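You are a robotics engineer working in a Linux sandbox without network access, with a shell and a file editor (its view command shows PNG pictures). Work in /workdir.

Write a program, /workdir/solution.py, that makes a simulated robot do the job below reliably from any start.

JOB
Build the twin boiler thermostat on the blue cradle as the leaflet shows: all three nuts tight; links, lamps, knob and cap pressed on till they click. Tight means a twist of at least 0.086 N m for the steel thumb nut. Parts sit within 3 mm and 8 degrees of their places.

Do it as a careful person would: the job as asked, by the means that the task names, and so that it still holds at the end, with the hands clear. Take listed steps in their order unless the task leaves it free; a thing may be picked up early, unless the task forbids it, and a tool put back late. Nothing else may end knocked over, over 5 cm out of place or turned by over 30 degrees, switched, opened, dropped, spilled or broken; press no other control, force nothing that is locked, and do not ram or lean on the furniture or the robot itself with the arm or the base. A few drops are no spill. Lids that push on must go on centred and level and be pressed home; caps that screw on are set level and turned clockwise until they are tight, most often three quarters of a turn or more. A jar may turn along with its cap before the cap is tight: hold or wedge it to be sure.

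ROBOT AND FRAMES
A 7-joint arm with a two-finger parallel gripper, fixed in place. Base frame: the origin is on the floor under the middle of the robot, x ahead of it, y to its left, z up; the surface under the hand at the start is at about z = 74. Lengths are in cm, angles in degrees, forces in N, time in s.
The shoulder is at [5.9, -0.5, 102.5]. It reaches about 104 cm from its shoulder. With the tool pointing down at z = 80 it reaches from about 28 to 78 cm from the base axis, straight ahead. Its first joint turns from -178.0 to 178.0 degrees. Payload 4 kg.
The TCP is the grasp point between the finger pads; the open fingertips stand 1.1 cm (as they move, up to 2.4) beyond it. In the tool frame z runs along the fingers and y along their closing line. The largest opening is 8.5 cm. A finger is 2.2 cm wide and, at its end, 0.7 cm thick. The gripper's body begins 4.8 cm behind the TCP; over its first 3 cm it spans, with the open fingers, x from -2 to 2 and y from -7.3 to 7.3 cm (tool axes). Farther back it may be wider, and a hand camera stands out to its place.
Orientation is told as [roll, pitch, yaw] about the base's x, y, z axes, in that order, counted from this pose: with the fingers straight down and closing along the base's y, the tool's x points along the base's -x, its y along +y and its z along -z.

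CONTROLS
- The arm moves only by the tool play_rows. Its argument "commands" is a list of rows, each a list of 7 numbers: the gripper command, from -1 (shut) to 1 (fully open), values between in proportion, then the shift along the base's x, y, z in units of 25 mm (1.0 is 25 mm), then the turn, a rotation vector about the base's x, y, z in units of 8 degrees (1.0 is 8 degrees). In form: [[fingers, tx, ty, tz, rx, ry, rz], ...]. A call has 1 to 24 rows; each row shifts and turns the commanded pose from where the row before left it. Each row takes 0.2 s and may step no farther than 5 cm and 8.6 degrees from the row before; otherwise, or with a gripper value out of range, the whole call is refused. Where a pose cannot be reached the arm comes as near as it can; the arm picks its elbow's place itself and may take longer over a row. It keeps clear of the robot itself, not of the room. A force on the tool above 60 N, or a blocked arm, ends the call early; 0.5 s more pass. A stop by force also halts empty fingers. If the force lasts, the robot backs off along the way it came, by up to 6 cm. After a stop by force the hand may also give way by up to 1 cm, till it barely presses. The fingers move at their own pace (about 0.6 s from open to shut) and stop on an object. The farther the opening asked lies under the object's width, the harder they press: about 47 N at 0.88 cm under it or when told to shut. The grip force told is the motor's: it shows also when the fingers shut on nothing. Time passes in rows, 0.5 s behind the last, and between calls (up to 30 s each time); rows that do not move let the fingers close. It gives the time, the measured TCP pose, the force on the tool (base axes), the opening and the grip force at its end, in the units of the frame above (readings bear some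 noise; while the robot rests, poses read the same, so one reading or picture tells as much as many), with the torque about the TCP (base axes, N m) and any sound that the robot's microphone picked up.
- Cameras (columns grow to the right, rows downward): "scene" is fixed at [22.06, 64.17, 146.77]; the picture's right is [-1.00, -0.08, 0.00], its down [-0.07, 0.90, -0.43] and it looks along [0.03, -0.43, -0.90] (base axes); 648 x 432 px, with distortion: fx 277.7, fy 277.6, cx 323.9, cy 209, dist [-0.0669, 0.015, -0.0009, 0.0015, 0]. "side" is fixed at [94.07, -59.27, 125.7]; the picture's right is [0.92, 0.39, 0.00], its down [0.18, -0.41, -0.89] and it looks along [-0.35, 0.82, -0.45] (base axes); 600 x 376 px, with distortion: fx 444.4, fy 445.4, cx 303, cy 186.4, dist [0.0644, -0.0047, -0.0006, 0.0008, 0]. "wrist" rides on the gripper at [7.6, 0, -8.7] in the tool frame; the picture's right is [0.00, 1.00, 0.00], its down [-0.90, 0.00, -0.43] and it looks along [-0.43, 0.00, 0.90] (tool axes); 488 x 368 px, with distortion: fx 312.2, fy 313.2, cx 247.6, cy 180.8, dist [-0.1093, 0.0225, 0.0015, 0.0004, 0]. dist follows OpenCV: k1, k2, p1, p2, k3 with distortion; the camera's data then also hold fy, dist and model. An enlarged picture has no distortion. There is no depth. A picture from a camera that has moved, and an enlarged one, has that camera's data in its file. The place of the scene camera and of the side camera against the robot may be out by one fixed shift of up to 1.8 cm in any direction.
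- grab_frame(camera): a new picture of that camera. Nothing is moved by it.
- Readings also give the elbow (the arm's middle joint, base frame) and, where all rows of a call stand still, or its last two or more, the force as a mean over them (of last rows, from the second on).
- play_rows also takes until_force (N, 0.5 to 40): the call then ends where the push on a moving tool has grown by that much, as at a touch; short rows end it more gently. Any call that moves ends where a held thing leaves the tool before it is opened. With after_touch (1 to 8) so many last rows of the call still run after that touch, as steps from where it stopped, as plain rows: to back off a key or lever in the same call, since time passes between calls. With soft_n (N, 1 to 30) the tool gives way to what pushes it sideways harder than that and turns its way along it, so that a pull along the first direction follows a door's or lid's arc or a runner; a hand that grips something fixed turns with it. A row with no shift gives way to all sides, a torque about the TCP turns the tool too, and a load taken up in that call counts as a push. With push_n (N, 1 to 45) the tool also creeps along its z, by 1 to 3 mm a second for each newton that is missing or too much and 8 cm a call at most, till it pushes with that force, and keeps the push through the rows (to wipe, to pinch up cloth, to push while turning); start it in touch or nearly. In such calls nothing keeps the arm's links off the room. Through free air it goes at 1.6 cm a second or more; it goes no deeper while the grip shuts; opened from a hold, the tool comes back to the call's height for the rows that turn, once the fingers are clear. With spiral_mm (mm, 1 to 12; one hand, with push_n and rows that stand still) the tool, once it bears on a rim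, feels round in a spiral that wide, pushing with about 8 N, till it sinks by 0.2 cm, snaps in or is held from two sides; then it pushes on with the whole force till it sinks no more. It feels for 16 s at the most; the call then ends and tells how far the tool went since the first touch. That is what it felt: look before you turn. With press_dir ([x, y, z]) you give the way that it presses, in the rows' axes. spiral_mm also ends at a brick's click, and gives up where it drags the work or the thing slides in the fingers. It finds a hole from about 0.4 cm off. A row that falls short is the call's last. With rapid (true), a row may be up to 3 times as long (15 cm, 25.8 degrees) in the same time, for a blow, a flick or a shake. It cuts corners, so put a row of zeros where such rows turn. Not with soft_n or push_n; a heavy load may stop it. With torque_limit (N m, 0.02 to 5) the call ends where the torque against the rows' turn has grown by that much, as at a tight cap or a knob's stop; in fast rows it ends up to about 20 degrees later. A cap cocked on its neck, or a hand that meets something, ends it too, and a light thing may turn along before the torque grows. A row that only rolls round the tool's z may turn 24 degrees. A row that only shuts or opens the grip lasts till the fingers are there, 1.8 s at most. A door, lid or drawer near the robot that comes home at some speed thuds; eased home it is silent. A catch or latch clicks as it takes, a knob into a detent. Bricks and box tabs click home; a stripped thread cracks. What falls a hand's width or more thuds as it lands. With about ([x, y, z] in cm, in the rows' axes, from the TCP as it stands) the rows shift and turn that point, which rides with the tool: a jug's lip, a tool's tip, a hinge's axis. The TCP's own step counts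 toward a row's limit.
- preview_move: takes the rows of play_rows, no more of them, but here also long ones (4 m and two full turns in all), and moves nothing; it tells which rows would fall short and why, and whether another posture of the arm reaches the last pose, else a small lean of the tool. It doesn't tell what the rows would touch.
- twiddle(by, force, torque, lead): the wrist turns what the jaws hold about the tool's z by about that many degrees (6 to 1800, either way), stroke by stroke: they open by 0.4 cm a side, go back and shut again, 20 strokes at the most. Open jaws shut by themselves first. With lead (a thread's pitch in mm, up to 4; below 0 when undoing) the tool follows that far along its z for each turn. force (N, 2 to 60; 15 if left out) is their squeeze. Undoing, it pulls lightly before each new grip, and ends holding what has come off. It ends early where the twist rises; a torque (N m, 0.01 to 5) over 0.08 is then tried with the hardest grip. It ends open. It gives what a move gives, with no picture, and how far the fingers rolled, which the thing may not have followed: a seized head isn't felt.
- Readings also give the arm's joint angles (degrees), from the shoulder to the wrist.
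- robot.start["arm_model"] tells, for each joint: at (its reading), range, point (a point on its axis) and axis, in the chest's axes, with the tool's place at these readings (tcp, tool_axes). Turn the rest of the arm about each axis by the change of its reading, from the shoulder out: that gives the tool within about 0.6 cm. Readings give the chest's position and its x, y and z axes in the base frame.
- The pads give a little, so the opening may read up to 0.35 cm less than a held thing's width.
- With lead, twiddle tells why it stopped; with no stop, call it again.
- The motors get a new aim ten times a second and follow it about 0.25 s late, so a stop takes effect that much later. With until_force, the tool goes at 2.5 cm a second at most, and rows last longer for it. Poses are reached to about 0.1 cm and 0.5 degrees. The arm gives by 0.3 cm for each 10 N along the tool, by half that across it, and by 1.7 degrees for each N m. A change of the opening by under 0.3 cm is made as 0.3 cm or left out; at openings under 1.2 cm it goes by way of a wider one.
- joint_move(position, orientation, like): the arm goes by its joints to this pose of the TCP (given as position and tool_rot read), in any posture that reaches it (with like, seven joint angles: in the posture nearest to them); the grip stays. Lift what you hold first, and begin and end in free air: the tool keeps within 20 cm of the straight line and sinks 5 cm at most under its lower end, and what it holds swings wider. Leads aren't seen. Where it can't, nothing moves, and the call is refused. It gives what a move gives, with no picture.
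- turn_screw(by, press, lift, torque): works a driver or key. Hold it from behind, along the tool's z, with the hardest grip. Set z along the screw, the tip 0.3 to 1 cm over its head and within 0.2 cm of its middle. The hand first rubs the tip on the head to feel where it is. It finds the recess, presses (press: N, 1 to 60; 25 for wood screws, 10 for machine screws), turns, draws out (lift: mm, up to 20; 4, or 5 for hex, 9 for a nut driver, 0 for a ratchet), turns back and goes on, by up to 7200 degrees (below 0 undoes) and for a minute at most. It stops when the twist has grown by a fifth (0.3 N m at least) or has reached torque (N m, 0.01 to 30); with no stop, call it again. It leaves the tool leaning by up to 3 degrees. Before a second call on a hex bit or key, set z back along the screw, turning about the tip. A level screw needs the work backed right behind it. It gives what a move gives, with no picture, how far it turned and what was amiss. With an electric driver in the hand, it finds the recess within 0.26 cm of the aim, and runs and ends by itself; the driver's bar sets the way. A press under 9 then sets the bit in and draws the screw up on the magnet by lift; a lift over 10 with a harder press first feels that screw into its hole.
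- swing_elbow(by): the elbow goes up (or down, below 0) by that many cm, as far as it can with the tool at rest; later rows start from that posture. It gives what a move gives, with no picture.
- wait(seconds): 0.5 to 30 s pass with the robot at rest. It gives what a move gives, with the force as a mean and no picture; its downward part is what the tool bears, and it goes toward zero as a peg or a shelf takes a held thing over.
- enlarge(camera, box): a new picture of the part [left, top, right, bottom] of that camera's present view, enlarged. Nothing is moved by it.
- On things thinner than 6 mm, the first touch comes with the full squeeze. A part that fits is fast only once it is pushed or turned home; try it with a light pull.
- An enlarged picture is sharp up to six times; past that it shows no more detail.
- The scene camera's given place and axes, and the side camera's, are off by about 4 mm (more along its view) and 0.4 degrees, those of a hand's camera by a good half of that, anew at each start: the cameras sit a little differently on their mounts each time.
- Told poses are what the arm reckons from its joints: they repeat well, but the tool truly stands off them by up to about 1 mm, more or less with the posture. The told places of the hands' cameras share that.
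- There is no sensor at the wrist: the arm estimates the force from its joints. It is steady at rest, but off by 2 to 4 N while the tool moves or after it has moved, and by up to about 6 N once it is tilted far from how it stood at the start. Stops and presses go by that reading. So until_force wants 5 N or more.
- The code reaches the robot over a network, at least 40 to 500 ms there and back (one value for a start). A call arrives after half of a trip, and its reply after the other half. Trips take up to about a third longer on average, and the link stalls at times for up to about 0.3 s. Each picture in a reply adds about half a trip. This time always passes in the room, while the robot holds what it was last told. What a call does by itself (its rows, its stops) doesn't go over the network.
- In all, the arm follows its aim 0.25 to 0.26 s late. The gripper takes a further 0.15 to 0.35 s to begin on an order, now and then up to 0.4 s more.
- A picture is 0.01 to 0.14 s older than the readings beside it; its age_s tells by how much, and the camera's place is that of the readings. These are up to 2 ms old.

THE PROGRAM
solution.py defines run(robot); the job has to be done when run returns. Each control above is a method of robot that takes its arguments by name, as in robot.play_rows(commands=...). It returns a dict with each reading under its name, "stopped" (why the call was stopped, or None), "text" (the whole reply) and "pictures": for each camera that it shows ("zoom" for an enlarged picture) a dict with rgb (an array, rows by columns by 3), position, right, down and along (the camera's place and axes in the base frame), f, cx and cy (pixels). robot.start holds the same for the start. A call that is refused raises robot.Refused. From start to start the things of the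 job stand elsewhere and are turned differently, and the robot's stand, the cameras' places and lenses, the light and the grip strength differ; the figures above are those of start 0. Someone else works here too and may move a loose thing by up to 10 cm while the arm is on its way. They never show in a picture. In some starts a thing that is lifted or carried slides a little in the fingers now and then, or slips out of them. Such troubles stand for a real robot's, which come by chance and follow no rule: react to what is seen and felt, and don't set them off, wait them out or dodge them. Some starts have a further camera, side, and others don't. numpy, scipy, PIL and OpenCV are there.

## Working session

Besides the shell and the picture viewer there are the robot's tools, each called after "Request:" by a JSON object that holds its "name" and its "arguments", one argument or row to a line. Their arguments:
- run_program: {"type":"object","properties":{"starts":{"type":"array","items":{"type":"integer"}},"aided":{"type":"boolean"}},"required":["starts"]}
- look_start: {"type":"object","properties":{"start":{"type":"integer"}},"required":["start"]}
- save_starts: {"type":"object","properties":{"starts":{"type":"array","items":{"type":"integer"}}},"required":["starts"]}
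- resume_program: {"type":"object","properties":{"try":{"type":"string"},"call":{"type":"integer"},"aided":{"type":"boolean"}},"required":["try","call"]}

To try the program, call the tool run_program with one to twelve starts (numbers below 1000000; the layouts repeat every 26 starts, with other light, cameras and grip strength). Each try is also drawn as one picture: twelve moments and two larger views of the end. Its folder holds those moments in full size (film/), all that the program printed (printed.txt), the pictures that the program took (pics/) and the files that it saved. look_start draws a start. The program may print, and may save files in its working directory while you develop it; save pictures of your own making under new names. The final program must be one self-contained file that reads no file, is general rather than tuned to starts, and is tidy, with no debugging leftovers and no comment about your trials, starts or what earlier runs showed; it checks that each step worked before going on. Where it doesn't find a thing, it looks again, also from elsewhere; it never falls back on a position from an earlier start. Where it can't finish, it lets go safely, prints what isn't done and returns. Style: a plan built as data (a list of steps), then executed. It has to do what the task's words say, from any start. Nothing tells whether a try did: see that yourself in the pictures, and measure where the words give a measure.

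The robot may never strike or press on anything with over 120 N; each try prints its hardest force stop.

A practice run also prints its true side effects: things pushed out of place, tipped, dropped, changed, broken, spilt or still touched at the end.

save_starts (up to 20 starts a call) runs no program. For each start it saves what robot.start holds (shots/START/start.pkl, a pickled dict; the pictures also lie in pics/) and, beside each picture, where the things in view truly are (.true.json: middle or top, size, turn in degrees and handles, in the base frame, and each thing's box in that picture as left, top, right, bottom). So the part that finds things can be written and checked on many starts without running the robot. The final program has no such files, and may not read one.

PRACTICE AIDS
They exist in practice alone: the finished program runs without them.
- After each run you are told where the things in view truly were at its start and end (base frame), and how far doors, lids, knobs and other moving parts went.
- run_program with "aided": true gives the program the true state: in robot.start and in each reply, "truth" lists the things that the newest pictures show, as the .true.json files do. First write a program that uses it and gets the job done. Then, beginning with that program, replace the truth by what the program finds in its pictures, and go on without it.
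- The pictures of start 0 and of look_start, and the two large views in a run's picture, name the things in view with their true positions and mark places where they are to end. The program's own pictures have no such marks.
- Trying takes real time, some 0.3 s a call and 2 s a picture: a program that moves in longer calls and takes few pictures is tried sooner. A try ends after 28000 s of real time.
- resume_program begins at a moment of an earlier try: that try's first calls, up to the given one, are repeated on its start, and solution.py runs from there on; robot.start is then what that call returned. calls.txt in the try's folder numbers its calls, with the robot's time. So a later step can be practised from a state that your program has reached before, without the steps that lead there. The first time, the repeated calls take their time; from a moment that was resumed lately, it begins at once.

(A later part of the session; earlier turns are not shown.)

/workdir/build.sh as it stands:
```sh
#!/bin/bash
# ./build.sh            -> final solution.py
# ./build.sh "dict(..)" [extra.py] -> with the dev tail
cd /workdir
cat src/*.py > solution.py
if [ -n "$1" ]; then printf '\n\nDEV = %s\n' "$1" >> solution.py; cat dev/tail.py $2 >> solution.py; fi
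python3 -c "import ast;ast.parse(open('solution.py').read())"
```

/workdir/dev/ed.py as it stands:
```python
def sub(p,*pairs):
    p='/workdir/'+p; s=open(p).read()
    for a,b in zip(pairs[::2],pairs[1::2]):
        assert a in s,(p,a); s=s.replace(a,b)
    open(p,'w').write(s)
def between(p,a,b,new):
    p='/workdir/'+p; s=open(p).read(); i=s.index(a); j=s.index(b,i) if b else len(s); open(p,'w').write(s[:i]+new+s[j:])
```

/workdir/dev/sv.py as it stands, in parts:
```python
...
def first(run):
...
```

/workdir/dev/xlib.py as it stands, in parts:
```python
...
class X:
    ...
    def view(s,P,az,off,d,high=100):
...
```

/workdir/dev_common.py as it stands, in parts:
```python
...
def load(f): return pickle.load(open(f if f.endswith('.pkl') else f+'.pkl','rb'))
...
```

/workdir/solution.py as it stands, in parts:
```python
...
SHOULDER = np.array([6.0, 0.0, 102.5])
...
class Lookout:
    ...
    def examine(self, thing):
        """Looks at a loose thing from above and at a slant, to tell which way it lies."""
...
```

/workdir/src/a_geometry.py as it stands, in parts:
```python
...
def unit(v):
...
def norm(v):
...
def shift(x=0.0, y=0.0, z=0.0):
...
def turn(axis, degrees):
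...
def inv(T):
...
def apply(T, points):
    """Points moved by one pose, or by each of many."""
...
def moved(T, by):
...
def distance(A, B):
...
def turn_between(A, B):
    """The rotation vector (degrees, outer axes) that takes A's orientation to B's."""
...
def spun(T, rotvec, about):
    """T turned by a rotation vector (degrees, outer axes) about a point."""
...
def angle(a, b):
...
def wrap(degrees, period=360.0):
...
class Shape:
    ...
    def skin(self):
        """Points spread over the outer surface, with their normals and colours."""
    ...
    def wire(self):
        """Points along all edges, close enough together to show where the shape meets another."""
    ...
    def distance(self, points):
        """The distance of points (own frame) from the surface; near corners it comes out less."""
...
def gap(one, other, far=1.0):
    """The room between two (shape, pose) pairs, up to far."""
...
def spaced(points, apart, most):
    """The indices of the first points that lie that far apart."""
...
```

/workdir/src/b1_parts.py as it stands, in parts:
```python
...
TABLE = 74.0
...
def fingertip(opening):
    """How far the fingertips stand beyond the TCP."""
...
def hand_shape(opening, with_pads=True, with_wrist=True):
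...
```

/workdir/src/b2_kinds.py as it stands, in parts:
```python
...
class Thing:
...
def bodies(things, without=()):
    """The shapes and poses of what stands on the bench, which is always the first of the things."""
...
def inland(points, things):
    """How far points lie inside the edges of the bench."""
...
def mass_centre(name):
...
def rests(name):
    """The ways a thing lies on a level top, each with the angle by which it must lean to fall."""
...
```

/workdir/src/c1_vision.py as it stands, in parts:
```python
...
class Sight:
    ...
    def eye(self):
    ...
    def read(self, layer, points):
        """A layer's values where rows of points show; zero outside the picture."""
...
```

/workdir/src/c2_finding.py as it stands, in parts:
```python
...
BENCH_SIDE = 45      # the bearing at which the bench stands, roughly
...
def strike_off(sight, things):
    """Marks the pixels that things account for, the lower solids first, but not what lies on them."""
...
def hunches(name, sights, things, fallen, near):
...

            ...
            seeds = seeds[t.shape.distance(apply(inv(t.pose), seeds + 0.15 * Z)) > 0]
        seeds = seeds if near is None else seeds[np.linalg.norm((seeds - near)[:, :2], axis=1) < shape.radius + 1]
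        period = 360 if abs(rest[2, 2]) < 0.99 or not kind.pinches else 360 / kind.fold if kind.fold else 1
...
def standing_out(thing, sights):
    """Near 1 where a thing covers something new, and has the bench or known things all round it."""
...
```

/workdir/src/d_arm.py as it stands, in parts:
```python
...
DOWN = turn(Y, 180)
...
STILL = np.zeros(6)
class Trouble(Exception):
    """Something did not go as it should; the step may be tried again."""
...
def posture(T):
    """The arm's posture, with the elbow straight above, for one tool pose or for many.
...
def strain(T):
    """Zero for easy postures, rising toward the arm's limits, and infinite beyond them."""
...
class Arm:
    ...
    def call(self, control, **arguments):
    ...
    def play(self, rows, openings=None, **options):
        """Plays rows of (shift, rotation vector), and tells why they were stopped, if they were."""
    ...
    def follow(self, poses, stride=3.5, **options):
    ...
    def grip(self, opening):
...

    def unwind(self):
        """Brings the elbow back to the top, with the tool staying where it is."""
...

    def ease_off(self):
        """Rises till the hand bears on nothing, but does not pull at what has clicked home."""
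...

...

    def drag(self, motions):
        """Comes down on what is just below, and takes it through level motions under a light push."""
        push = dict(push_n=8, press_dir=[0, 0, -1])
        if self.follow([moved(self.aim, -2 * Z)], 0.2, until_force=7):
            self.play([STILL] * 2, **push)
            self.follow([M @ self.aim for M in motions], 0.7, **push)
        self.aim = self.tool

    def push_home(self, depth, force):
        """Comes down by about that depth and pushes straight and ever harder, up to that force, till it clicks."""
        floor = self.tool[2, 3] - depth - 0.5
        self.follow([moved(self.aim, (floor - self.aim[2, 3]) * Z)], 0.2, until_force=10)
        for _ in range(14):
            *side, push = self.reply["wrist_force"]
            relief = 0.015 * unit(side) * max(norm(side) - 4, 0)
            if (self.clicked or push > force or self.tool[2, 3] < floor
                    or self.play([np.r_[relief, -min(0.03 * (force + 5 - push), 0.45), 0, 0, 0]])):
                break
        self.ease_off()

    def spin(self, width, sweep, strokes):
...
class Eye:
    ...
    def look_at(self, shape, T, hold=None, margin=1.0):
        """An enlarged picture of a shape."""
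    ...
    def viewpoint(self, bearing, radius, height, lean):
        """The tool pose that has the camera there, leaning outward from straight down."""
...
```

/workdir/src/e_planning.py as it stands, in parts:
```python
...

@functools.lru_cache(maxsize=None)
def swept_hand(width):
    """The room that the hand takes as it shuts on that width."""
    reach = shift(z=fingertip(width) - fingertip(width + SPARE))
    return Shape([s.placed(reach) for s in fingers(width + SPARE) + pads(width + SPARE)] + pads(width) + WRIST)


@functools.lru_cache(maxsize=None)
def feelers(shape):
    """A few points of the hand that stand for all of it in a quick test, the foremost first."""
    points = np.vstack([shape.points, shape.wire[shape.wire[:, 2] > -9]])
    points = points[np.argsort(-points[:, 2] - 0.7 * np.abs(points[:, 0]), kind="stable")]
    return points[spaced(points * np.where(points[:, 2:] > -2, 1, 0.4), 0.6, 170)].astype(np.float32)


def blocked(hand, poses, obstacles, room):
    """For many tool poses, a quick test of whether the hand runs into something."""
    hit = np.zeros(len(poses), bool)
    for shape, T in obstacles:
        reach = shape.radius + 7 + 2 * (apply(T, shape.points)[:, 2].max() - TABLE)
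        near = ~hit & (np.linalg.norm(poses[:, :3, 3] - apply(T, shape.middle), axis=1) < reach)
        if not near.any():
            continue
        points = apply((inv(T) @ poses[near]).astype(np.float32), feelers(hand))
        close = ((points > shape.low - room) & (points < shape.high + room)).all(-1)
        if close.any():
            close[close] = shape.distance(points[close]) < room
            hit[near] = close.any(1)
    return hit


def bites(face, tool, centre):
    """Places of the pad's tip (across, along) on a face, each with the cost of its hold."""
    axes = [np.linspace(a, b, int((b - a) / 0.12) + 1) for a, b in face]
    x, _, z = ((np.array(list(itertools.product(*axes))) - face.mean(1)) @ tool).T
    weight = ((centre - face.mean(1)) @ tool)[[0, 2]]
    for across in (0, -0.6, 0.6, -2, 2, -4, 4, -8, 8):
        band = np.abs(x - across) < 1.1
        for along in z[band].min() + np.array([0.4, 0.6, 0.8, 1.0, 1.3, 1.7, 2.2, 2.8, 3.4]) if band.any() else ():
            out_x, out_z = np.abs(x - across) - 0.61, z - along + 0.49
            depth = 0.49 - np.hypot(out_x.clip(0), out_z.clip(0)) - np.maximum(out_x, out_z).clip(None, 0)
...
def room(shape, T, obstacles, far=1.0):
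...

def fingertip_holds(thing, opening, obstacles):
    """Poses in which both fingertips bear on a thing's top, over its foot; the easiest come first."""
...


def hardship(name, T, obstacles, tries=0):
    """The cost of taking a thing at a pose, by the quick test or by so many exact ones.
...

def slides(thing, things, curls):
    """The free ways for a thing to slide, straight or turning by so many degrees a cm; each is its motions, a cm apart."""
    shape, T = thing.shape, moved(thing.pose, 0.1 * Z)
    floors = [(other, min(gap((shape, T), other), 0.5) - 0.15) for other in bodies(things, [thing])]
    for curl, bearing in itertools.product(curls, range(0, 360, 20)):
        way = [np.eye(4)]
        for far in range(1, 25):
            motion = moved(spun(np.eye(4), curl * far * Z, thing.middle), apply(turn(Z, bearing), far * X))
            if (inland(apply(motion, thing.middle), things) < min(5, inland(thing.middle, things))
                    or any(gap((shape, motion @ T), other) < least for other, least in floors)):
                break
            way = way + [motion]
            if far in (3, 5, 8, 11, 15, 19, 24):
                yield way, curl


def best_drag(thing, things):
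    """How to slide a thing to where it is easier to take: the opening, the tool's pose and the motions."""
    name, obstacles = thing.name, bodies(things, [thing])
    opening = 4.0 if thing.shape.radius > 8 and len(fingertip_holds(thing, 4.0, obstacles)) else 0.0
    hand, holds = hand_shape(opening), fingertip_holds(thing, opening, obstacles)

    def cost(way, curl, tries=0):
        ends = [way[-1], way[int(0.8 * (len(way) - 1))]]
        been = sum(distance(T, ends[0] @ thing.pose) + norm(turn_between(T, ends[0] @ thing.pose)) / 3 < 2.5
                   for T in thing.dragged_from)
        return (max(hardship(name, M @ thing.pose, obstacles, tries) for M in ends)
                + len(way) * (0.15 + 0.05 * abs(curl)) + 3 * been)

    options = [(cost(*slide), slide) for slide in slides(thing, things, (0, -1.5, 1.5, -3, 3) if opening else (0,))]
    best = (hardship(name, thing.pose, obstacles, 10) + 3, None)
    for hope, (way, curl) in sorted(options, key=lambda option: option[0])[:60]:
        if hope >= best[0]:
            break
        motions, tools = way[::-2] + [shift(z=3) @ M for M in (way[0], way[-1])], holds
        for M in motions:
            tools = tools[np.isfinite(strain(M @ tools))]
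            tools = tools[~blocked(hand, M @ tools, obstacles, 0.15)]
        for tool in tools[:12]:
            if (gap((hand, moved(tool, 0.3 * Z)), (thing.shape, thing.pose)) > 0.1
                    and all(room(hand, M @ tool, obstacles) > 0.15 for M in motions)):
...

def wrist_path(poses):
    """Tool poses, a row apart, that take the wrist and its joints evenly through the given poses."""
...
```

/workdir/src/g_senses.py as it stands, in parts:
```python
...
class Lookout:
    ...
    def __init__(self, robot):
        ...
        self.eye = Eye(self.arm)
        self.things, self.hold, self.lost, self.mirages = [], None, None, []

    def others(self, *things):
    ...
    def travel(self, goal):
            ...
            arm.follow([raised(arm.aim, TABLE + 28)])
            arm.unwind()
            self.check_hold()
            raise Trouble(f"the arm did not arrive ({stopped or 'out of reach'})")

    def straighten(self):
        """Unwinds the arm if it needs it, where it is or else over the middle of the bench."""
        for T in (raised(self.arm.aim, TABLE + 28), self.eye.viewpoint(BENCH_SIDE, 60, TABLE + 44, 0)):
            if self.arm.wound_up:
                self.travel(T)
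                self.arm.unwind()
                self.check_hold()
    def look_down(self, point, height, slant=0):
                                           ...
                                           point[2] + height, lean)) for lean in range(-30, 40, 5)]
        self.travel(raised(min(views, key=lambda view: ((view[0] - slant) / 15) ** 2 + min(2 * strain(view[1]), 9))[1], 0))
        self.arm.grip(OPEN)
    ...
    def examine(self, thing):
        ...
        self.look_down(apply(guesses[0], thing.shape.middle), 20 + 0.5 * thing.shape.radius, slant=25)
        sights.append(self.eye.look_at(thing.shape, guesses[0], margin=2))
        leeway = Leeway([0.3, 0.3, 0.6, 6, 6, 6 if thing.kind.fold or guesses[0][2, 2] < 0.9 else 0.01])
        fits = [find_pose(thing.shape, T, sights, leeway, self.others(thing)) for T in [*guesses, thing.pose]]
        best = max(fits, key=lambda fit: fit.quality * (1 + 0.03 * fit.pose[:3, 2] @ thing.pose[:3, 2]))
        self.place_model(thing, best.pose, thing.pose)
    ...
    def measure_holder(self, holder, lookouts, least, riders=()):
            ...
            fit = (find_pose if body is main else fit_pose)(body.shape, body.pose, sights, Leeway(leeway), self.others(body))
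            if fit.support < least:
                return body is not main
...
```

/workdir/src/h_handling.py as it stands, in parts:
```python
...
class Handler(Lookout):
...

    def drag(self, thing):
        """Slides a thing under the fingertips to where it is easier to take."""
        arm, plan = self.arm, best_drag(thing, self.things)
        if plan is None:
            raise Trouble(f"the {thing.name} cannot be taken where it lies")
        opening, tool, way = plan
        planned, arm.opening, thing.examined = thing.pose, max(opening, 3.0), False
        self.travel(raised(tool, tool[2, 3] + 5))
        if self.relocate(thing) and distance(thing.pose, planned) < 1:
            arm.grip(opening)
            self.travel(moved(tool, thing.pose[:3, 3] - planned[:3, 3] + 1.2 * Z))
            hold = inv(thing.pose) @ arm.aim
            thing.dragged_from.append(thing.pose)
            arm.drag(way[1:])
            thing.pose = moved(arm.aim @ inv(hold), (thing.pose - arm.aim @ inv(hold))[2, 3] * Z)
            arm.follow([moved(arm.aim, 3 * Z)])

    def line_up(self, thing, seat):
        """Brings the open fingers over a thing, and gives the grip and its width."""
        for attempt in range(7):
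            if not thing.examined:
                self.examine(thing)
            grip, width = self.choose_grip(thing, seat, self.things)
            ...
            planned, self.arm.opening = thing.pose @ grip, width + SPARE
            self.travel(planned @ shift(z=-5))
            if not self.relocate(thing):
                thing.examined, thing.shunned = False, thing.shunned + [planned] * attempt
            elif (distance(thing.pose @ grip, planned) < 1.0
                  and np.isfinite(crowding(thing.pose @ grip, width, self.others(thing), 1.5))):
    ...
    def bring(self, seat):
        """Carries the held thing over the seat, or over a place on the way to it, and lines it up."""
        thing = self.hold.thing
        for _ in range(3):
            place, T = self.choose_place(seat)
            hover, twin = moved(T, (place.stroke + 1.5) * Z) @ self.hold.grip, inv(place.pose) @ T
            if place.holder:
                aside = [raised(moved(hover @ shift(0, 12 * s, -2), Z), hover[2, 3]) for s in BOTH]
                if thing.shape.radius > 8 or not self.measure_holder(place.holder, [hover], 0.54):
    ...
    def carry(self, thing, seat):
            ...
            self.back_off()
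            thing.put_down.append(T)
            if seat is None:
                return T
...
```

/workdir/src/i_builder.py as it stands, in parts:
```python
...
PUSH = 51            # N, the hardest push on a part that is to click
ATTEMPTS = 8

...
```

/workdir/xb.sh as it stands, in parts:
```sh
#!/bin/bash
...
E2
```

```bash
cd /workdir && cp -r src /tmp/src_030 && cat > /tmp/e1.py <<'E'
exec(open('/workdir/dev/ed.py').read())
between('src/e_planning.py','def fingertip_holds(','def hardship(','''@functools.lru_cache(maxsize=None)
def hand_slants(spin_step):
    """Many orientations of the tool, and what each costs."""
    angles = list(itertools.product(range(0, 71, 10), range(0, 360, 15), range(0, 360, spin_step)))
    return (np.array([turn(Z, bearing) @ turn(Y, tilt) @ DOWN @ turn(Z, spin) for tilt, bearing, spin in angles]),
            np.array([(tilt / 40) ** 2 + 0.3 * bool(spin % 180) for tilt, _, spin in angles]))


def feasible(hand, tools, pains, thing, obstacles):
    """Of tool poses at a thing, those that the arm reaches and that leave room; the easiest come first."""
    pains = pains + 2 * strain(tools) + strain(shift(z=2) @ tools)
    tools = tools[np.argsort(pains)[:np.isfinite(pains).sum()]]
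    tools = tools[(tools[:, 2, :3] @ hand.points.T).min(1, initial=9) + tools[:, 2, 3] > TABLE + 0.15]
    tools = tools[~blocked(hand, tools, obstacles, 0.15)]
    return tools[~blocked(hand, tools @ shift(z=-0.4), [(thing.shape, thing.pose)], 0.05)]


def holds_on_top(thing, opening, obstacles):
    """Poses in which both fingertips bear on a thing's top, over its foot."""
    hand, shape, T = hand_shape(opening), thing.shape, thing.pose
    corners, centre = apply(T, shape.points), apply(T, mass_centre(thing.name))
    foot = cv2.convexHull(corners[corners[:, 2] < corners[:, 2].min() + 0.45, :2].astype(np.float32))
    points = apply(T, shape.skin[0][shape.skin[1] @ T[2, :3] > 0.9])
    inside = np.array([cv2.pointPolygonTest(foot, (x, y), True) for x, y, _ in points])
    costs = 0.1 * np.linalg.norm(points - centre, axis=1) - 3 * inside.clip(None, 1 + opening / 4)
    order = [k for k in np.argsort(costs) if inside[k] > opening / 4 - 0.3]
    order = [order[i] for i in spaced(points[order], 0.2 + shape.radius / 8, 8)]
    tools, pains = [], []
    for R, pain in zip(*hand_slants(180 if opening else 45)):
        tips = apply(R, hand.points)
        tips = tips[tips[:, 2] < tips[:, 2].min() + 0.05]
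        for k in order:
            if not opening or shape.distance(apply(inv(T), tips - tips.mean(0) + points[k] - 0.3 * Z)).max() < -0.2:
                tools.append(moved(R, points[k] - tips.mean(0)))
                pains.append(costs[k] + pain)
    return feasible(hand, np.reshape(tools, (-1, 4, 4)), np.array(pains), thing, obstacles)


def holds_behind(thing, direction, obstacles):
    """Poses in which the shut fingertips stand behind a thing, ready to push it in a level direction."""
    hand, (turns, pains), frame = hand_shape(0.0), hand_slants(45), np.c_[direction, np.cross(Z, direction), Z]
    body = apply(thing.pose, thing.shape.skin[0]) @ frame
    line, floor, top = apply(thing.pose, mass_centre(thing.name)) @ frame[:, 1], body[:, 2].min(), body[:, 2].max()
    tips = apply(turns, hand.wire[hand.wire[:, 2] > fingertip(0) - 2][::2]) @ frame
    sole, tools = tips[..., 2].min(1), []
    for level in (floor + 0.25, floor + min(0.6 * (top - floor), 1.5)):
        front = np.where(tips[..., 2] < sole[:, None] + top - level, tips[..., 0], -np.inf)
        lead = front > front.max(1, keepdims=True) - 0.25
        rear = body[(np.abs(body[:, 1] - line) < 1.1) & (body[:, 2] > level), 0].min(initial=body[:, 0].max())
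        tools.append(turns.copy())
        tools[-1][:, :3, 3] = np.c_[rear - 0.2 - front.max(1), line - (tips[..., 1] * lead).sum(1) / lead.sum(1),
                                    level - sole] @ frame.T
        pains = np.r_[pains, hand_slants(45)[1] + 0.5 * len(tools)]
    tools = feasible(hand, np.concatenate(tools), pains[len(turns):], thing, obstacles)
    return tools[~blocked(hand, tools @ shift(z=-3), [(thing.shape, thing.pose), *obstacles], 0.1)]


''')
between('src/e_planning.py','def slides(','def wrist_path(','''def slides(thing, things, curls):
    """The free ways for a thing to slide, straight or turning by so many degrees a cm; each is its motions, a cm apart."""
    shape, T = thing.shape, moved(thing.pose, 0.1 * Z)
    floors = [(other, min(gap((shape, T), other), 0.5) - 0.15) for other in bodies(things, [thing])]
    for curl, bearing in itertools.product(curls, range(0, 360, 20 if any(curls) else 10)):
        way = [np.eye(4)]
        for far in range(1, 25 if any(curls) else 16):
            motion = moved(spun(np.eye(4), curl * far * Z, thing.middle), apply(turn(Z, bearing), far * X))
            if (inland(apply(motion, thing.middle), things) < min(5, inland(thing.middle, things))
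                    or any(gap((shape, motion @ T), other) < least - 0.03 * far for other, least in floors)):
                break
            way = way + [motion]
            if far in (2, 3, 5, 8, 11, 15, 19, 24):
                yield way, curl


Drag = namedtuple("Drag", "tool opening way pressing")


def best_drag(thing, things, tried):
    """How to slide a thing to where it is easier to take, but not as was tried before."""
    name, obstacles, large = thing.name, bodies(things, [thing]), thing.shape.radius > 8
    opening = 4.0 if large and len(holds_on_top(thing, 4.0, obstacles)) else 0.0
    on_top = holds_on_top(thing, opening, obstacles)
    behind = functools.lru_cache(maxsize=None)(lambda *direction: holds_behind(thing, direction, obstacles))

    def cost(way, curl, tries=0):
        ends = [way[-1], way[int(0.8 * (len(way) - 1))]]
        been = sum(distance(T, ends[0] @ thing.pose) + norm(turn_between(T, ends[0] @ thing.pose)) / 3 < 2.5
                   for T in thing.dragged_from)
        return (max(hardship(name, M @ thing.pose, obstacles, tries) for M in ends)
                + len(way) * (0.15 + 0.05 * abs(curl)) + 3 * been)

    def drags(way, curl):
        kinds = [(on_top, opening, True)] + [(behind(*way[1][:3, 3]), 0.0, False)] * (not curl)
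        for tools, width, pressing in kinds:
            hand, motions = hand_shape(width), way[::-2] + [shift(z=3) @ M for M in (way[0], way[-1])] * pressing
            for M in motions:
                tools = tools[np.isfinite(strain(M @ tools))]
                tools = tools[~blocked(hand, M @ tools, obstacles, 0.15)]
            for tool in tools[:12]:
                if (gap((hand, moved(tool, 0.3 * pressing * Z)), (thing.shape, thing.pose)) > 0.1
                        and all(room(hand, M @ tool, obstacles) > 0.12 for M in motions)):
                    again = sum(old.pressing == pressing and distance(old.tool, tool) < 2.5
                                and 1 + (angle(old.way[1][:3, 3], way[1][:3, 3]) < 35) for old in tried)
                    yield 2 * (pressing != large) + 2 * again, Drag(tool, width, way, pressing)
                    break

    options = [(cost(*slide), slide) for slide in slides(thing, things, (0, -1.5, 1.5, -3, 3) if opening else (0,))]
    best = (hardship(name, thing.pose, obstacles, 10) + 6, None)
    for hope, slide in sorted(options, key=lambda option: option[0])[:90]:
        for toll, drag in drags(*slide) if hope < best[0] else ():
            best = min(best, (cost(*slide, 10) + toll, drag), key=lambda option: option[0])
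    return best[1]


''')
between('src/h_handling.py','    def drag(self','    def line_up(','''    def drag(self, thing):
        """Slides a thing to where it is easier to take, pushed from behind or under the fingertips."""
        arm, plan = self.arm, best_drag(thing, self.things, self.drags)
        if plan is None:
            thing.examined = False
            raise Trouble(f"the {thing.name} cannot be taken where it lies")
        tool, opening, way, pressing = plan
        planned, arm.opening, thing.examined = thing.pose, max(opening, 3.0 * pressing), False
        self.drags.append(plan)
        self.travel(raised(tool, tool[2, 3] + 5) if pressing else tool @ shift(z=-5))
        if pressing and not (self.relocate(thing) and distance(thing.pose, planned) < 1):
            return
        arm.grip(opening)
        thing.dragged_from.append(thing.pose)
        if pressing:
            self.travel(moved(tool, thing.pose[:3, 3] - planned[:3, 3] + 1.2 * Z))
            motion = arm.drag(way[1:])
        else:
            motion = arm.shove(tool, way[-1])
        thing.pose = moved(motion @ thing.pose, (thing.pose - motion @ thing.pose)[2, 3] * Z)

''')
between('src/d_arm.py','    def drag(self','    def push_home(','''    def drag(self, motions):
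        """Comes down on what is just below, takes it through level motions under a light push, and tells its motion."""
        push, start = dict(push_n=8, press_dir=[0, 0, -1]), self.tool
        if self.follow([moved(self.aim, -2 * Z)], 0.2, until_force=7):
            self.play([STILL] * 2, **push)
            self.follow([M @ self.aim for M in motions], 0.7, **push)
        self.aim = end = self.tool
        self.follow([moved(end, 3 * Z)])
        return end @ inv(start)

    def shove(self, tool, motion):
        """Goes to a pose behind a thing, pushes it as far as it goes lightly, draws back, and tells its motion."""
        self.follow([tool], 0.5, until_force=9)
        start = self.aim
        self.follow([motion @ start], 0.5, until_force=12)
        end = self.aim
        self.follow([moved(end, -0.3 * unit(motion[:3, 3])) @ shift(z=-back) for back in (0, 5)], 1.5)
        return end @ inv(start)

''')
between('src/d_arm.py','    def unwind(self','    def ease_off(','''    def unwind(self, T):
        """Goes to a pose by the joints, in the posture that has the elbow on top."""
        pan, _, roll, bend, _ = posture(T)[1]
        angles = Rotation.from_matrix((T @ DOWN)[:3, :3]).as_euler("xyz", degrees=True).tolist()
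        try:
            self.call("joint_move", position=T[:3, 3].tolist(), orientation=angles,
                      like=[pan, 30, 0, 90, roll, bend, wrap(angles[2] + 180 - pan)])
        except self.robot.Refused:
            pass
        self.aim = self.tool

''')
sub('src/g_senses.py','''        self.things, self.hold, self.lost, self.mirages = [], None, None, []
''','''        self.things, self.hold, self.lost, self.mirages, self.drags = [], None, None, [], []
        self.overview = self.eye.viewpoint(BENCH_SIDE, 60, TABLE + 44, 0)
''','''            arm.unwind()
            self.check_hold()
            raise''','''            arm.unwind(self.overview)
            self.check_hold()
            raise''','''self.eye.viewpoint(BENCH_SIDE, 60, TABLE + 44, 0)):
''','''self.overview):
''','self.arm.unwind()','self.arm.unwind(self.arm.tool)',
'((view[0] - slant) / 15) ** 2','((abs(view[0]) - slant) / 15) ** 2',
'''        sights.append(self.eye.look_at(thing.shape, guesses[0], margin=2))
''','''        sights.append(self.eye.look_at(thing.shape, guesses[0], margin=2))
        strike_off(sights[1], rest)
''','''fit.quality * (1 + 0.03 * fit.pose[:3, 2] @ thing.pose[:3, 2]))''','''fit.quality * standing_out(Thing(thing.name, fit.pose), sights)
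                   * (1 + 0.03 * fit.pose[:3, 2] @ thing.pose[:3, 2]))''',
'if fit.support < least:','if fit.support < least or fit.shown < 0.07:')
sub('src/c2_finding.py','axis=1) < shape.radius + 1]','axis=1) < shape.radius + 3]')
sub('src/h_handling.py','''            self.travel(planned @ shift(z=-5))
            if not self.relocate(thing):
                thing.examined, thing.shunned = False, thing.shunned + [planned] * attempt
''','''            thing.shunned.append(planned)
            self.travel(planned @ shift(z=-5))
            thing.shunned.pop()
            if not self.relocate(thing):
                thing.examined, thing.shunned = False, thing.shunned + [planned] * attempt
''','''            thing.put_down.append(T)
''','','''inv(place.pose) @ T
            if place.holder:''','''inv(place.pose) @ T
            thing.put_down = history + [T] * (place is not seat)
            if place.holder:''','''        thing = self.hold.thing
        for _ in range(3):
            place, T = self.choose_place(seat)
''','''        thing = self.hold.thing
        history = thing.put_down
        for _ in range(3):
            thing.put_down = history
            place, T = self.choose_place(seat)
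''')
sub('src/i_builder.py','ATTEMPTS = 8','ATTEMPTS = 12')
E
python3 /tmp/e1.py && cat > dev/cover.py <<'E'
"""Offline: things dropped at awkward places; how many can be taken, or slid till they can."""
from dev.off import *
import time
run, k, seed, n = sys.argv[1], int(sys.argv[2]), int(sys.argv[3]), int(sys.argv[4])
b = load(run, k); dice = np.random.default_rng(seed); fixed = [t for t in b.things if t.name in ('cradle', 'tray', 'rack')]
names = sys.argv[5:] or ['nut', 'gland', 'sleeve', 'terminal', 'link', 'cap', 'green lamp', 'bar']
tally = {}
for i in range(n):
    name = names[i % len(names)]; thing = Thing(name, np.eye(4)); others = bodies(b.things)
    while True:
        host = fixed[dice.choice(3, p=[.6 if t.name == 'cradle' else .2 for t in fixed])]
        p = apply(host.pose, dice.uniform(host.shape.low - 3, host.shape.high + 3) * [1, 1, 0])
        T = turn(Z, dice.uniform(0, 360)) @ rests(name)[dice.integers(len(rests(name)))].pose
        T = moved(T, p - apply(T, thing.shape.middle) * [1, 1, 0])
        for t in fixed:
            if (np.abs(apply(inv(t.pose), p))[:2] < t.shape.high[:2]).all(): T = moved(T, {'cradle': .8, 'tray': .4, 'rack': .4}[t.name] * Z)
        g = min(gap((thing.shape, moved(T, .5 * Z)), o, 2) for o in others); g0 = min(gap((thing.shape, moved(T, .05 * Z)), o, 2) for o in others)
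        if g0 > 0 and (g < .45 or dice.random() < .3): break
    thing.pose = T; things = b.things + [thing]; t0 = time.time(); story = []; tried = []
    for _ in range(4):
        if b.choose_grip(thing, None, things)[0] is not None: story.append('take'); break
        d = best_drag(thing, things, tried)
        if d is None: story.append('STUCK'); break
        tried.append(d); story.append(('top' if d.pressing else 'push') + '%d@%.0f' % (len(d.way) - 1, angle(d.tool[:3, 2], -Z))); thing.dragged_from.append(thing.pose); thing.pose = d.way[-1] @ thing.pose
    tally[story[0][:3] + '/' + story[-1][:3]] = tally.get(story[0][:3] + '/' + story[-1][:3], 0) + 1
    if story != ['take']: print(i, name, host.name, apply(inv(host.pose), apply(T, thing.shape.middle)).round(1), story, '%.0fs' % (time.time() - t0), flush=True)
print(tally)
E
(timeout 550 python3 -m dev.cover 030_start29 6 1 48 > /tmp/c1.txt 2>&1 &) ; timeout 550 python3 -m dev.cover 030_start24 5 2 48 > /tmp/c2.txt 2>&1; sleep 20; cat /tmp/c1.txt /tmp/c2.txt
```

```text
5 cap rack [6.6 0.  1.3] ['push2@70', 'STUCK'] 115s
7 bar rack [-3.4 -2.7  1.4] ['push2@50', 'top5@0', 'take'] 86s
13 cap rack [-15.5  -1.5   0.9] ['push2@40', 'STUCK'] 5s
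15 bar cradle [-0.4 -1.7  1.2] ['push5@60', 'top8@10', 'take'] 64s
16 nut cradle [-1.7 -0.9  1.6] ['STUCK'] 26s
17 gland rack [-10.5  -0.3   1.8] ['push2@60', 'STUCK'] 13s
19 terminal rack [-15.7   2.4   1.8] ['top5@30', 'take'] 6s
24 nut rack [9.2 2.7 0.9] ['push2@50', 'STUCK'] 70s
27 terminal tray [-5.  -7.4  1.1] ['STUCK'] 1s
31 bar rack [-9.8  1.3  1.4] ['push2@50', 'top15@20', 'take'] 6s
33 gland rack [-12.3   4.7   1.4] ['push8@50', 'take'] 6s
39 bar rack [-8.   2.1  0.8] ['push2@60', 'take'] 7s
41 gland rack [-8.2  5.1  1.4] ['top5@20', 'take'] 6s
47 bar cradle [0.5 3.9 1.8] ['top8@0', 'take'] 41s
{'tak/tak': 34, 'pus/STU': 4, 'pus/tak': 5, 'STU/STU': 2, 'top/tak': 3}
1 gland cradle [ 5.1 -1.1  2.2] ['push2@60', 'STUCK'] 28s
4 link rack [-9.5  2.5  1.7] ['STUCK'] 6s
6 green lamp cradle [14.5 -0.8  1.7] ['push8@0', 'take'] 27s
10 sleeve cradle [2.1 6.5 0.7] ['top2@10', 'top3@10', 'push11@40', 'take'] 23s
11 terminal rack [-12.1   0.2   2.2] ['STUCK'] 4s
15 bar cradle [-1.9 -3.8  1.2] ['push5@50', 'take'] 66s
17 gland cradle [ 0.8 -1.1  2. ] ['STUCK'] 21s
19 terminal tray [11.8 -3.9  1.1] ['push3@10', 'take'] 3s
20 link cradle [-7.3 -0.9  1.6] ['STUCK'] 13s
22 green lamp rack [14.5  4.1  1.3] ['top5@30', 'take'] 25s
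24 nut tray [-12.4  -5.1   1.2] ['top5@0', 'take'] 8s
29 cap cradle [5.8 6.6 0.9] ['push15@0', 'take'] 9s
32 nut tray [-7.6  7.1  0.9] ['top3@0', 'take'] 30s
36 link cradle [2.  6.9 0.8] ['top5@10', 'take'] 21s
37 cap cradle [6.  2.8 1.7] ['STUCK'] 42s
38 green lamp cradle [ 4.1 -1.2  2.1] ['STUCK'] 57s
39 bar cradle [-2.5 -0.7  1.2] ['STUCK'] 15s
46 green lamp tray [-7.1 -1.   1.1] ['push3@30', 'take'] 23s
47 bar cradle [ 2.  -3.9  1.2] ['push3@50', 'take'] 40s
{'tak/tak': 29, 'pus/STU': 1, 'STU/STU': 7, 'pus/tak': 6, 'top/tak': 5}
```

```bash
cd /workdir && cat > /tmp/t2.py <<'E'
from dev.off import *
import time
for run, k, name, at in (('030_start24', 5, 'gland', [59.47,36.88,75.84]), ('030_start29', 14, 'nut', [49.2,26.2,74.5])):
    b = load(run, k); thing = min(b.loose(name), key=lambda t: norm(t.middle - at)); tried = []
    print(run, thing.middle, thing.pose[2, :3], b.choose_grip(thing, None, b.things)[0] is not None)
    for _ in range(3):
        t0 = time.time(); d = best_drag(thing, b.things, tried)
        if d is None: print('none'); break
        tried.append(d); print(d.pressing, d.way[-1][:3, 3], d.tool[:3, 3], d.tool[:3, 2], '%.0fs' % (time.time() - t0))
E
PYTHONPATH=$PYTHONPATH:/workdir python3 /tmp/t2.py; cat all.sh
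```

```text
030_start24 [59.47 36.88 75.84] [-0.06 -0.01  1.  ] False
False [-5.14 -6.13  0.  ] [62.18 38.17 78.01] [-0.22  0.84 -0.5 ] 5s
False [-5.14 -6.13  0.  ] [62.18 38.17 78.01] [-0.22  0.84 -0.5 ] 5s
False [-5.14 -6.13  0.  ] [62.18 38.17 78.01] [-0.22  0.84 -0.5 ] 5s
030_start29 [49.53 26.17 74.49] [0. 0. 1.] False
True [-5.  0.  0.] [49.23 26.22 77.41] [-0.09  0.33 -0.94] 13s
True [-3.83  3.21  0.  ] [49.15 26.02 77.43] [ 0.17  0.62 -0.77] 13s
True [-5.  0.  0.] [49.23 26.22 77.41] [-0.09  0.33 -0.94] 13s
#!/bin/bash
# all.sh N.. : dry runs, two at a time
cd /workdir; echo "$@" | tr ' ' '\n' | OMP_NUM_THREADS=1 xargs -P2 -I{} python3 -m dev.sim {} 2>&1 | cut -c1-${W:-700}
```

```bash
cd /workdir && cat > /tmp/e2.py <<'E'
exec(open('/workdir/dev/ed.py').read())
between('src/e_planning.py','def holds_behind(','def hardship(','''def holds_behind(thing, direction, obstacles):
    """Poses in which the shut fingertips stand behind a thing, ready to push it in a level direction."""
    hand, (turns, costs), frame = hand_shape(0.0), hand_slants(45), np.c_[direction, np.cross(Z, direction), Z]
    body = apply(thing.pose, thing.shape.skin[0]) @ frame
    middle, floor, top = apply(thing.pose, mass_centre(thing.name)) @ frame[:, 1], body[:, 2].min(), body[:, 2].max()
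    tips = apply(turns, hand.wire[hand.wire[:, 2] > fingertip(0) - 2][::2]) @ frame
    sole, tools, pains = tips[..., 2].min(1), [], []
    for rise in (0.25, min(0.62 * (top - floor), 1.5)):
        front = np.where(tips[..., 2] < sole[:, None] + top - floor - rise, tips[..., 0], -np.inf)
        lead = front > front.max(1, keepdims=True) - 0.25
        rear = body[(np.abs(body[:, 1] - middle) < 1.1) & (body[:, 2] > floor + rise), 0].min(initial=body[:, 0].max())
        for aside in (0, -0.7, 0.7):
            across = middle + aside - (tips[..., 1] * lead).sum(1) / lead.sum(1)
            tools.append(turns.copy())
            tools[-1][:, :3, 3] = np.c_[rear - 0.15 - front.max(1), across, floor + rise - sole] @ frame.T
            pains.append(costs + 0.5 * rise + abs(aside))
    tools = feasible(hand, np.concatenate(tools), np.concatenate(pains), thing, obstacles)
    return tools[~blocked(hand, tools @ shift(z=-3), [(thing.shape, thing.pose), *obstacles], 0.1)]


''')
E
python3 /tmp/e2.py; PYTHONPATH=$PYTHONPATH:/workdir python3 /tmp/t2.py
cat > /tmp/x1.py <<'E'
def extra(b):
    b.built['cradle'] = next(t for t in b.things if t.name == 'cradle')
    global best_drag
    for name in ('nut', 'gland', 'link', 'cap', 'terminal', 'sleeve'):
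        for pressing in (True, False):
            try:
                thing = min(b.loose(name), key=lambda t: abs(norm(t.middle - SHOULDER) - 60) + 9 * (name == 'sleeve' and abs(t.pose[2, 2]) > .5))
                b.examine(thing); obstacles = bodies(b.things, [thing]); plan = None
                for way, _ in slides(thing, b.things, (0,)):
                    if len(way) != 4: continue
                    tools = holds_on_top(thing, 0.0, obstacles) if pressing else holds_behind(thing, way[1][:3, 3], obstacles)
                    tools = [T for T in tools[:400:8] if all(room(hand_shape(0.0), M @ T, obstacles) > .2 for M in way)]
                    if tools: plan = Drag(tools[0], 0.0, way, pressing); break
                if not plan: print(name, pressing, 'no plan'); continue
                best_drag = lambda *a: plan; before = thing.middle
                b.drag(thing); guess = thing.middle; b.examine(thing)
                print(name, pressing, 'tilt %.0f' % angle(plan.tool[:3, 2], -Z), 'want', way[-1][:2, 3], 'guess', (guess - before)[:2], 'got', thing.middle - before, thing.pose[2, :3])
            except Trouble as e: print(name, pressing, e)
E
./xb.sh /tmp/x1.py; tail -30 solution.py | head -12
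```

```text
030_start24 [59.47 36.88 75.84] [-0.06 -0.01  1.  ] False
False [7.52 2.74 0.  ] [57.9  33.82 78.4 ] [-0.2   0.74 -0.64] 6s
False [-5.14 -6.13  0.  ] [62.45 37.66 78.4 ] [-0.17  0.62 -0.77] 8s
False [7.52 2.74 0.  ] [57.9  33.82 78.4 ] [-0.2   0.74 -0.64] 9s
030_start29 [49.53 26.17 74.49] [0. 0. 1.] False
True [-5.  0.  0.] [49.23 26.22 77.41] [-0.09  0.33 -0.94] 15s
True [-3.83  3.21  0.  ] [49.15 26.02 77.43] [ 0.17  0.62 -0.77] 16s
True [-5.  0.  0.] [49.23 26.22 77.41] [-0.09  0.33 -0.94] 16s
    if 'state' in DEV:
        vars(self.eye).update(S['eye']); self.arm.aim, self.arm.opening = S['aim'], S['opening']
        for d in S['things']:
            t = Thing(d['name'], d['pose']); vars(t).update({k: v for k, v in d.items() if v is not None}); self.things.append(t)
        self.built = {k: self.things[i] for k, i in S['built'].items()}
Builder.do, Builder.__init__ = do, init
def run(robot):
    try: Builder(Spy(robot)).stock_up('plate', 0)
    except Stop: pass
    except Exception: log(traceback.format_exc()); print(traceback.format_exc()[-400:])
    if 'extra' in globals(): extra(STATE['b'])
    print('real %.0f s, calls %d' % (time.time() - T0, STATE['calls']))
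```

Request:
{"name": "run_program", "arguments": {
  "starts": [3]
}}

```text
start 3: the program ran to its end; ended at 406 s after 209 calls; force stops 0; side effects: none; picture: runs/031_start3/film.png
truly, at the start (base frame, cm): back plate middle [12.0, 56.0, 77.7], turned -52.0 degrees; brass immersion sleeve middle [45.1, 36.8, 77.8], turned -58.0 degrees; brass immersion sleeve middle [34.4, 36.8, 77.0], turned -177.0 degrees; control thermostat middle [57.2, 47.4, 76.1], turned 46.0 degrees; safety limiter middle [52.6, 48.3, 75.7], turned 143.0 degrees; clamp bar middle [45.9, 52.2, 74.4], turned 82.0 degrees; terminal block middle [54.4, 23.9, 75.7], turned -50.0 degrees; cable gland middle [61.3, 15.6, 75.4], turned -50.0 degrees; terminal block middle [57.6, 20.0, 75.7], turned -50.0 degrees; cable gland middle [64.8, 11.4, 75.4], turned -50.0 degrees; housing hood middle [81.9, 26.7, 76.8], turned 27.0 degrees; link plug middle [49.4, 19.7, 75.1], turned -50.0 degrees; link plug middle [52.6, 15.9, 75.1], turned -50.0 degrees; steel thumb nut middle [46.8, 15.6, 74.9], turned -50.0 degrees; steel thumb nut middle [50.3, 11.3, 74.9], turned -50.0 degrees; steel thumb nut middle [53.8, 7.1, 74.9], turned -50.0 degrees
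truly, at the end (base frame, cm): back plate middle [12.0, 56.0, 77.7], turned -52.0 degrees; brass immersion sleeve middle [46.3, 34.6, 75.5], turned 45.0 degrees; brass immersion sleeve middle [34.4, 36.8, 77.0], turned -177.0 degrees; control thermostat middle [57.2, 47.4, 76.1], turned 46.0 degrees; safety limiter middle [52.6, 48.3, 75.7], turned 143.0 degrees; clamp bar middle [45.9, 52.2, 74.4], turned 82.0 degrees; terminal block middle [57.4, 24.0, 75.7], turned -50.0 degrees; cable gland middle [64.4, 15.6, 75.4], turned -50.0 degrees; terminal block middle [59.6, 20.1, 75.7], turned -41.0 degrees; cable gland middle [66.9, 11.6, 75.4], turned -35.0 degrees; housing hood middle [81.9, 26.7, 76.8], turned 27.0 degrees; link plug middle [49.5, 19.7, 75.1], turned -50.0 degrees; link plug middle [57.0, 16.0, 75.1], turned -46.0 degrees; steel thumb nut middle [46.9, 15.6, 74.9], turned -50.0 degrees; steel thumb nut middle [50.4, 11.3, 74.9], turned -50.0 degrees; steel thumb nut middle [58.8, 7.8, 74.9], turned -43.0 degrees
nut True tilt 0 want [3. 0.] guess [2.95 0.09] got [2.48 0.1  0.  ] [ 0. -0.  1.]
nut False tilt 0 want [3. 0.] guess [ 3. -0.] got [2.45 0.63 0.  ] [ 0. -0.  1.]
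gland True tilt 0 want [3. 0.] guess [2.95 0.08] got [ 2.98 -0.02 -0.01] [-0.  0.  1.]
gland False tilt 0 want [3. 0.] guess [3. 0.] got [1.93 0.15 0.  ] [-0.  0.  1.]
link True tilt 0 want [3. 0.] guess [2.93 0.16] got [2.62 0.14 0.  ] [-0.  0.  1.]
link False tilt 0 want [3. 0.] guess [3. 0.] got [1.71 0.05 0.07] [-0. -0.  1.]
cap True tilt 0 want [3. 0.] guess [ 3.04 -0.05] got [2.74 0.   0.  ] [-0.  0.  1.]
cap False tilt 0 want [3. 0.] guess [3. 0.] got [ 2.28 -0.44  0.  ] [ 0. -0.  1.]
terminal True tilt 0 want [3. 0.] guess [3.02 0.15] got [2.9  0.11 0.  ] [-0.  0.  1.]
terminal False tilt 0 want [3. 0.] guess [ 3. -0.] got [1.81 0.04 0.  ] [0. 0. 1.]
sleeve True tilt 0 want [3. 0.] guess [3.08 0.09] got [ 0.29 -2.84 -2.3 ] [-0.86 -0.5   0.05]
sleeve False tilt 0 want [2.95 0.52] guess [2.95 0.52] got [0.96 0.77 0.  ] [-0.86 -0.5   0.05]
real 354 s, calls 209
```

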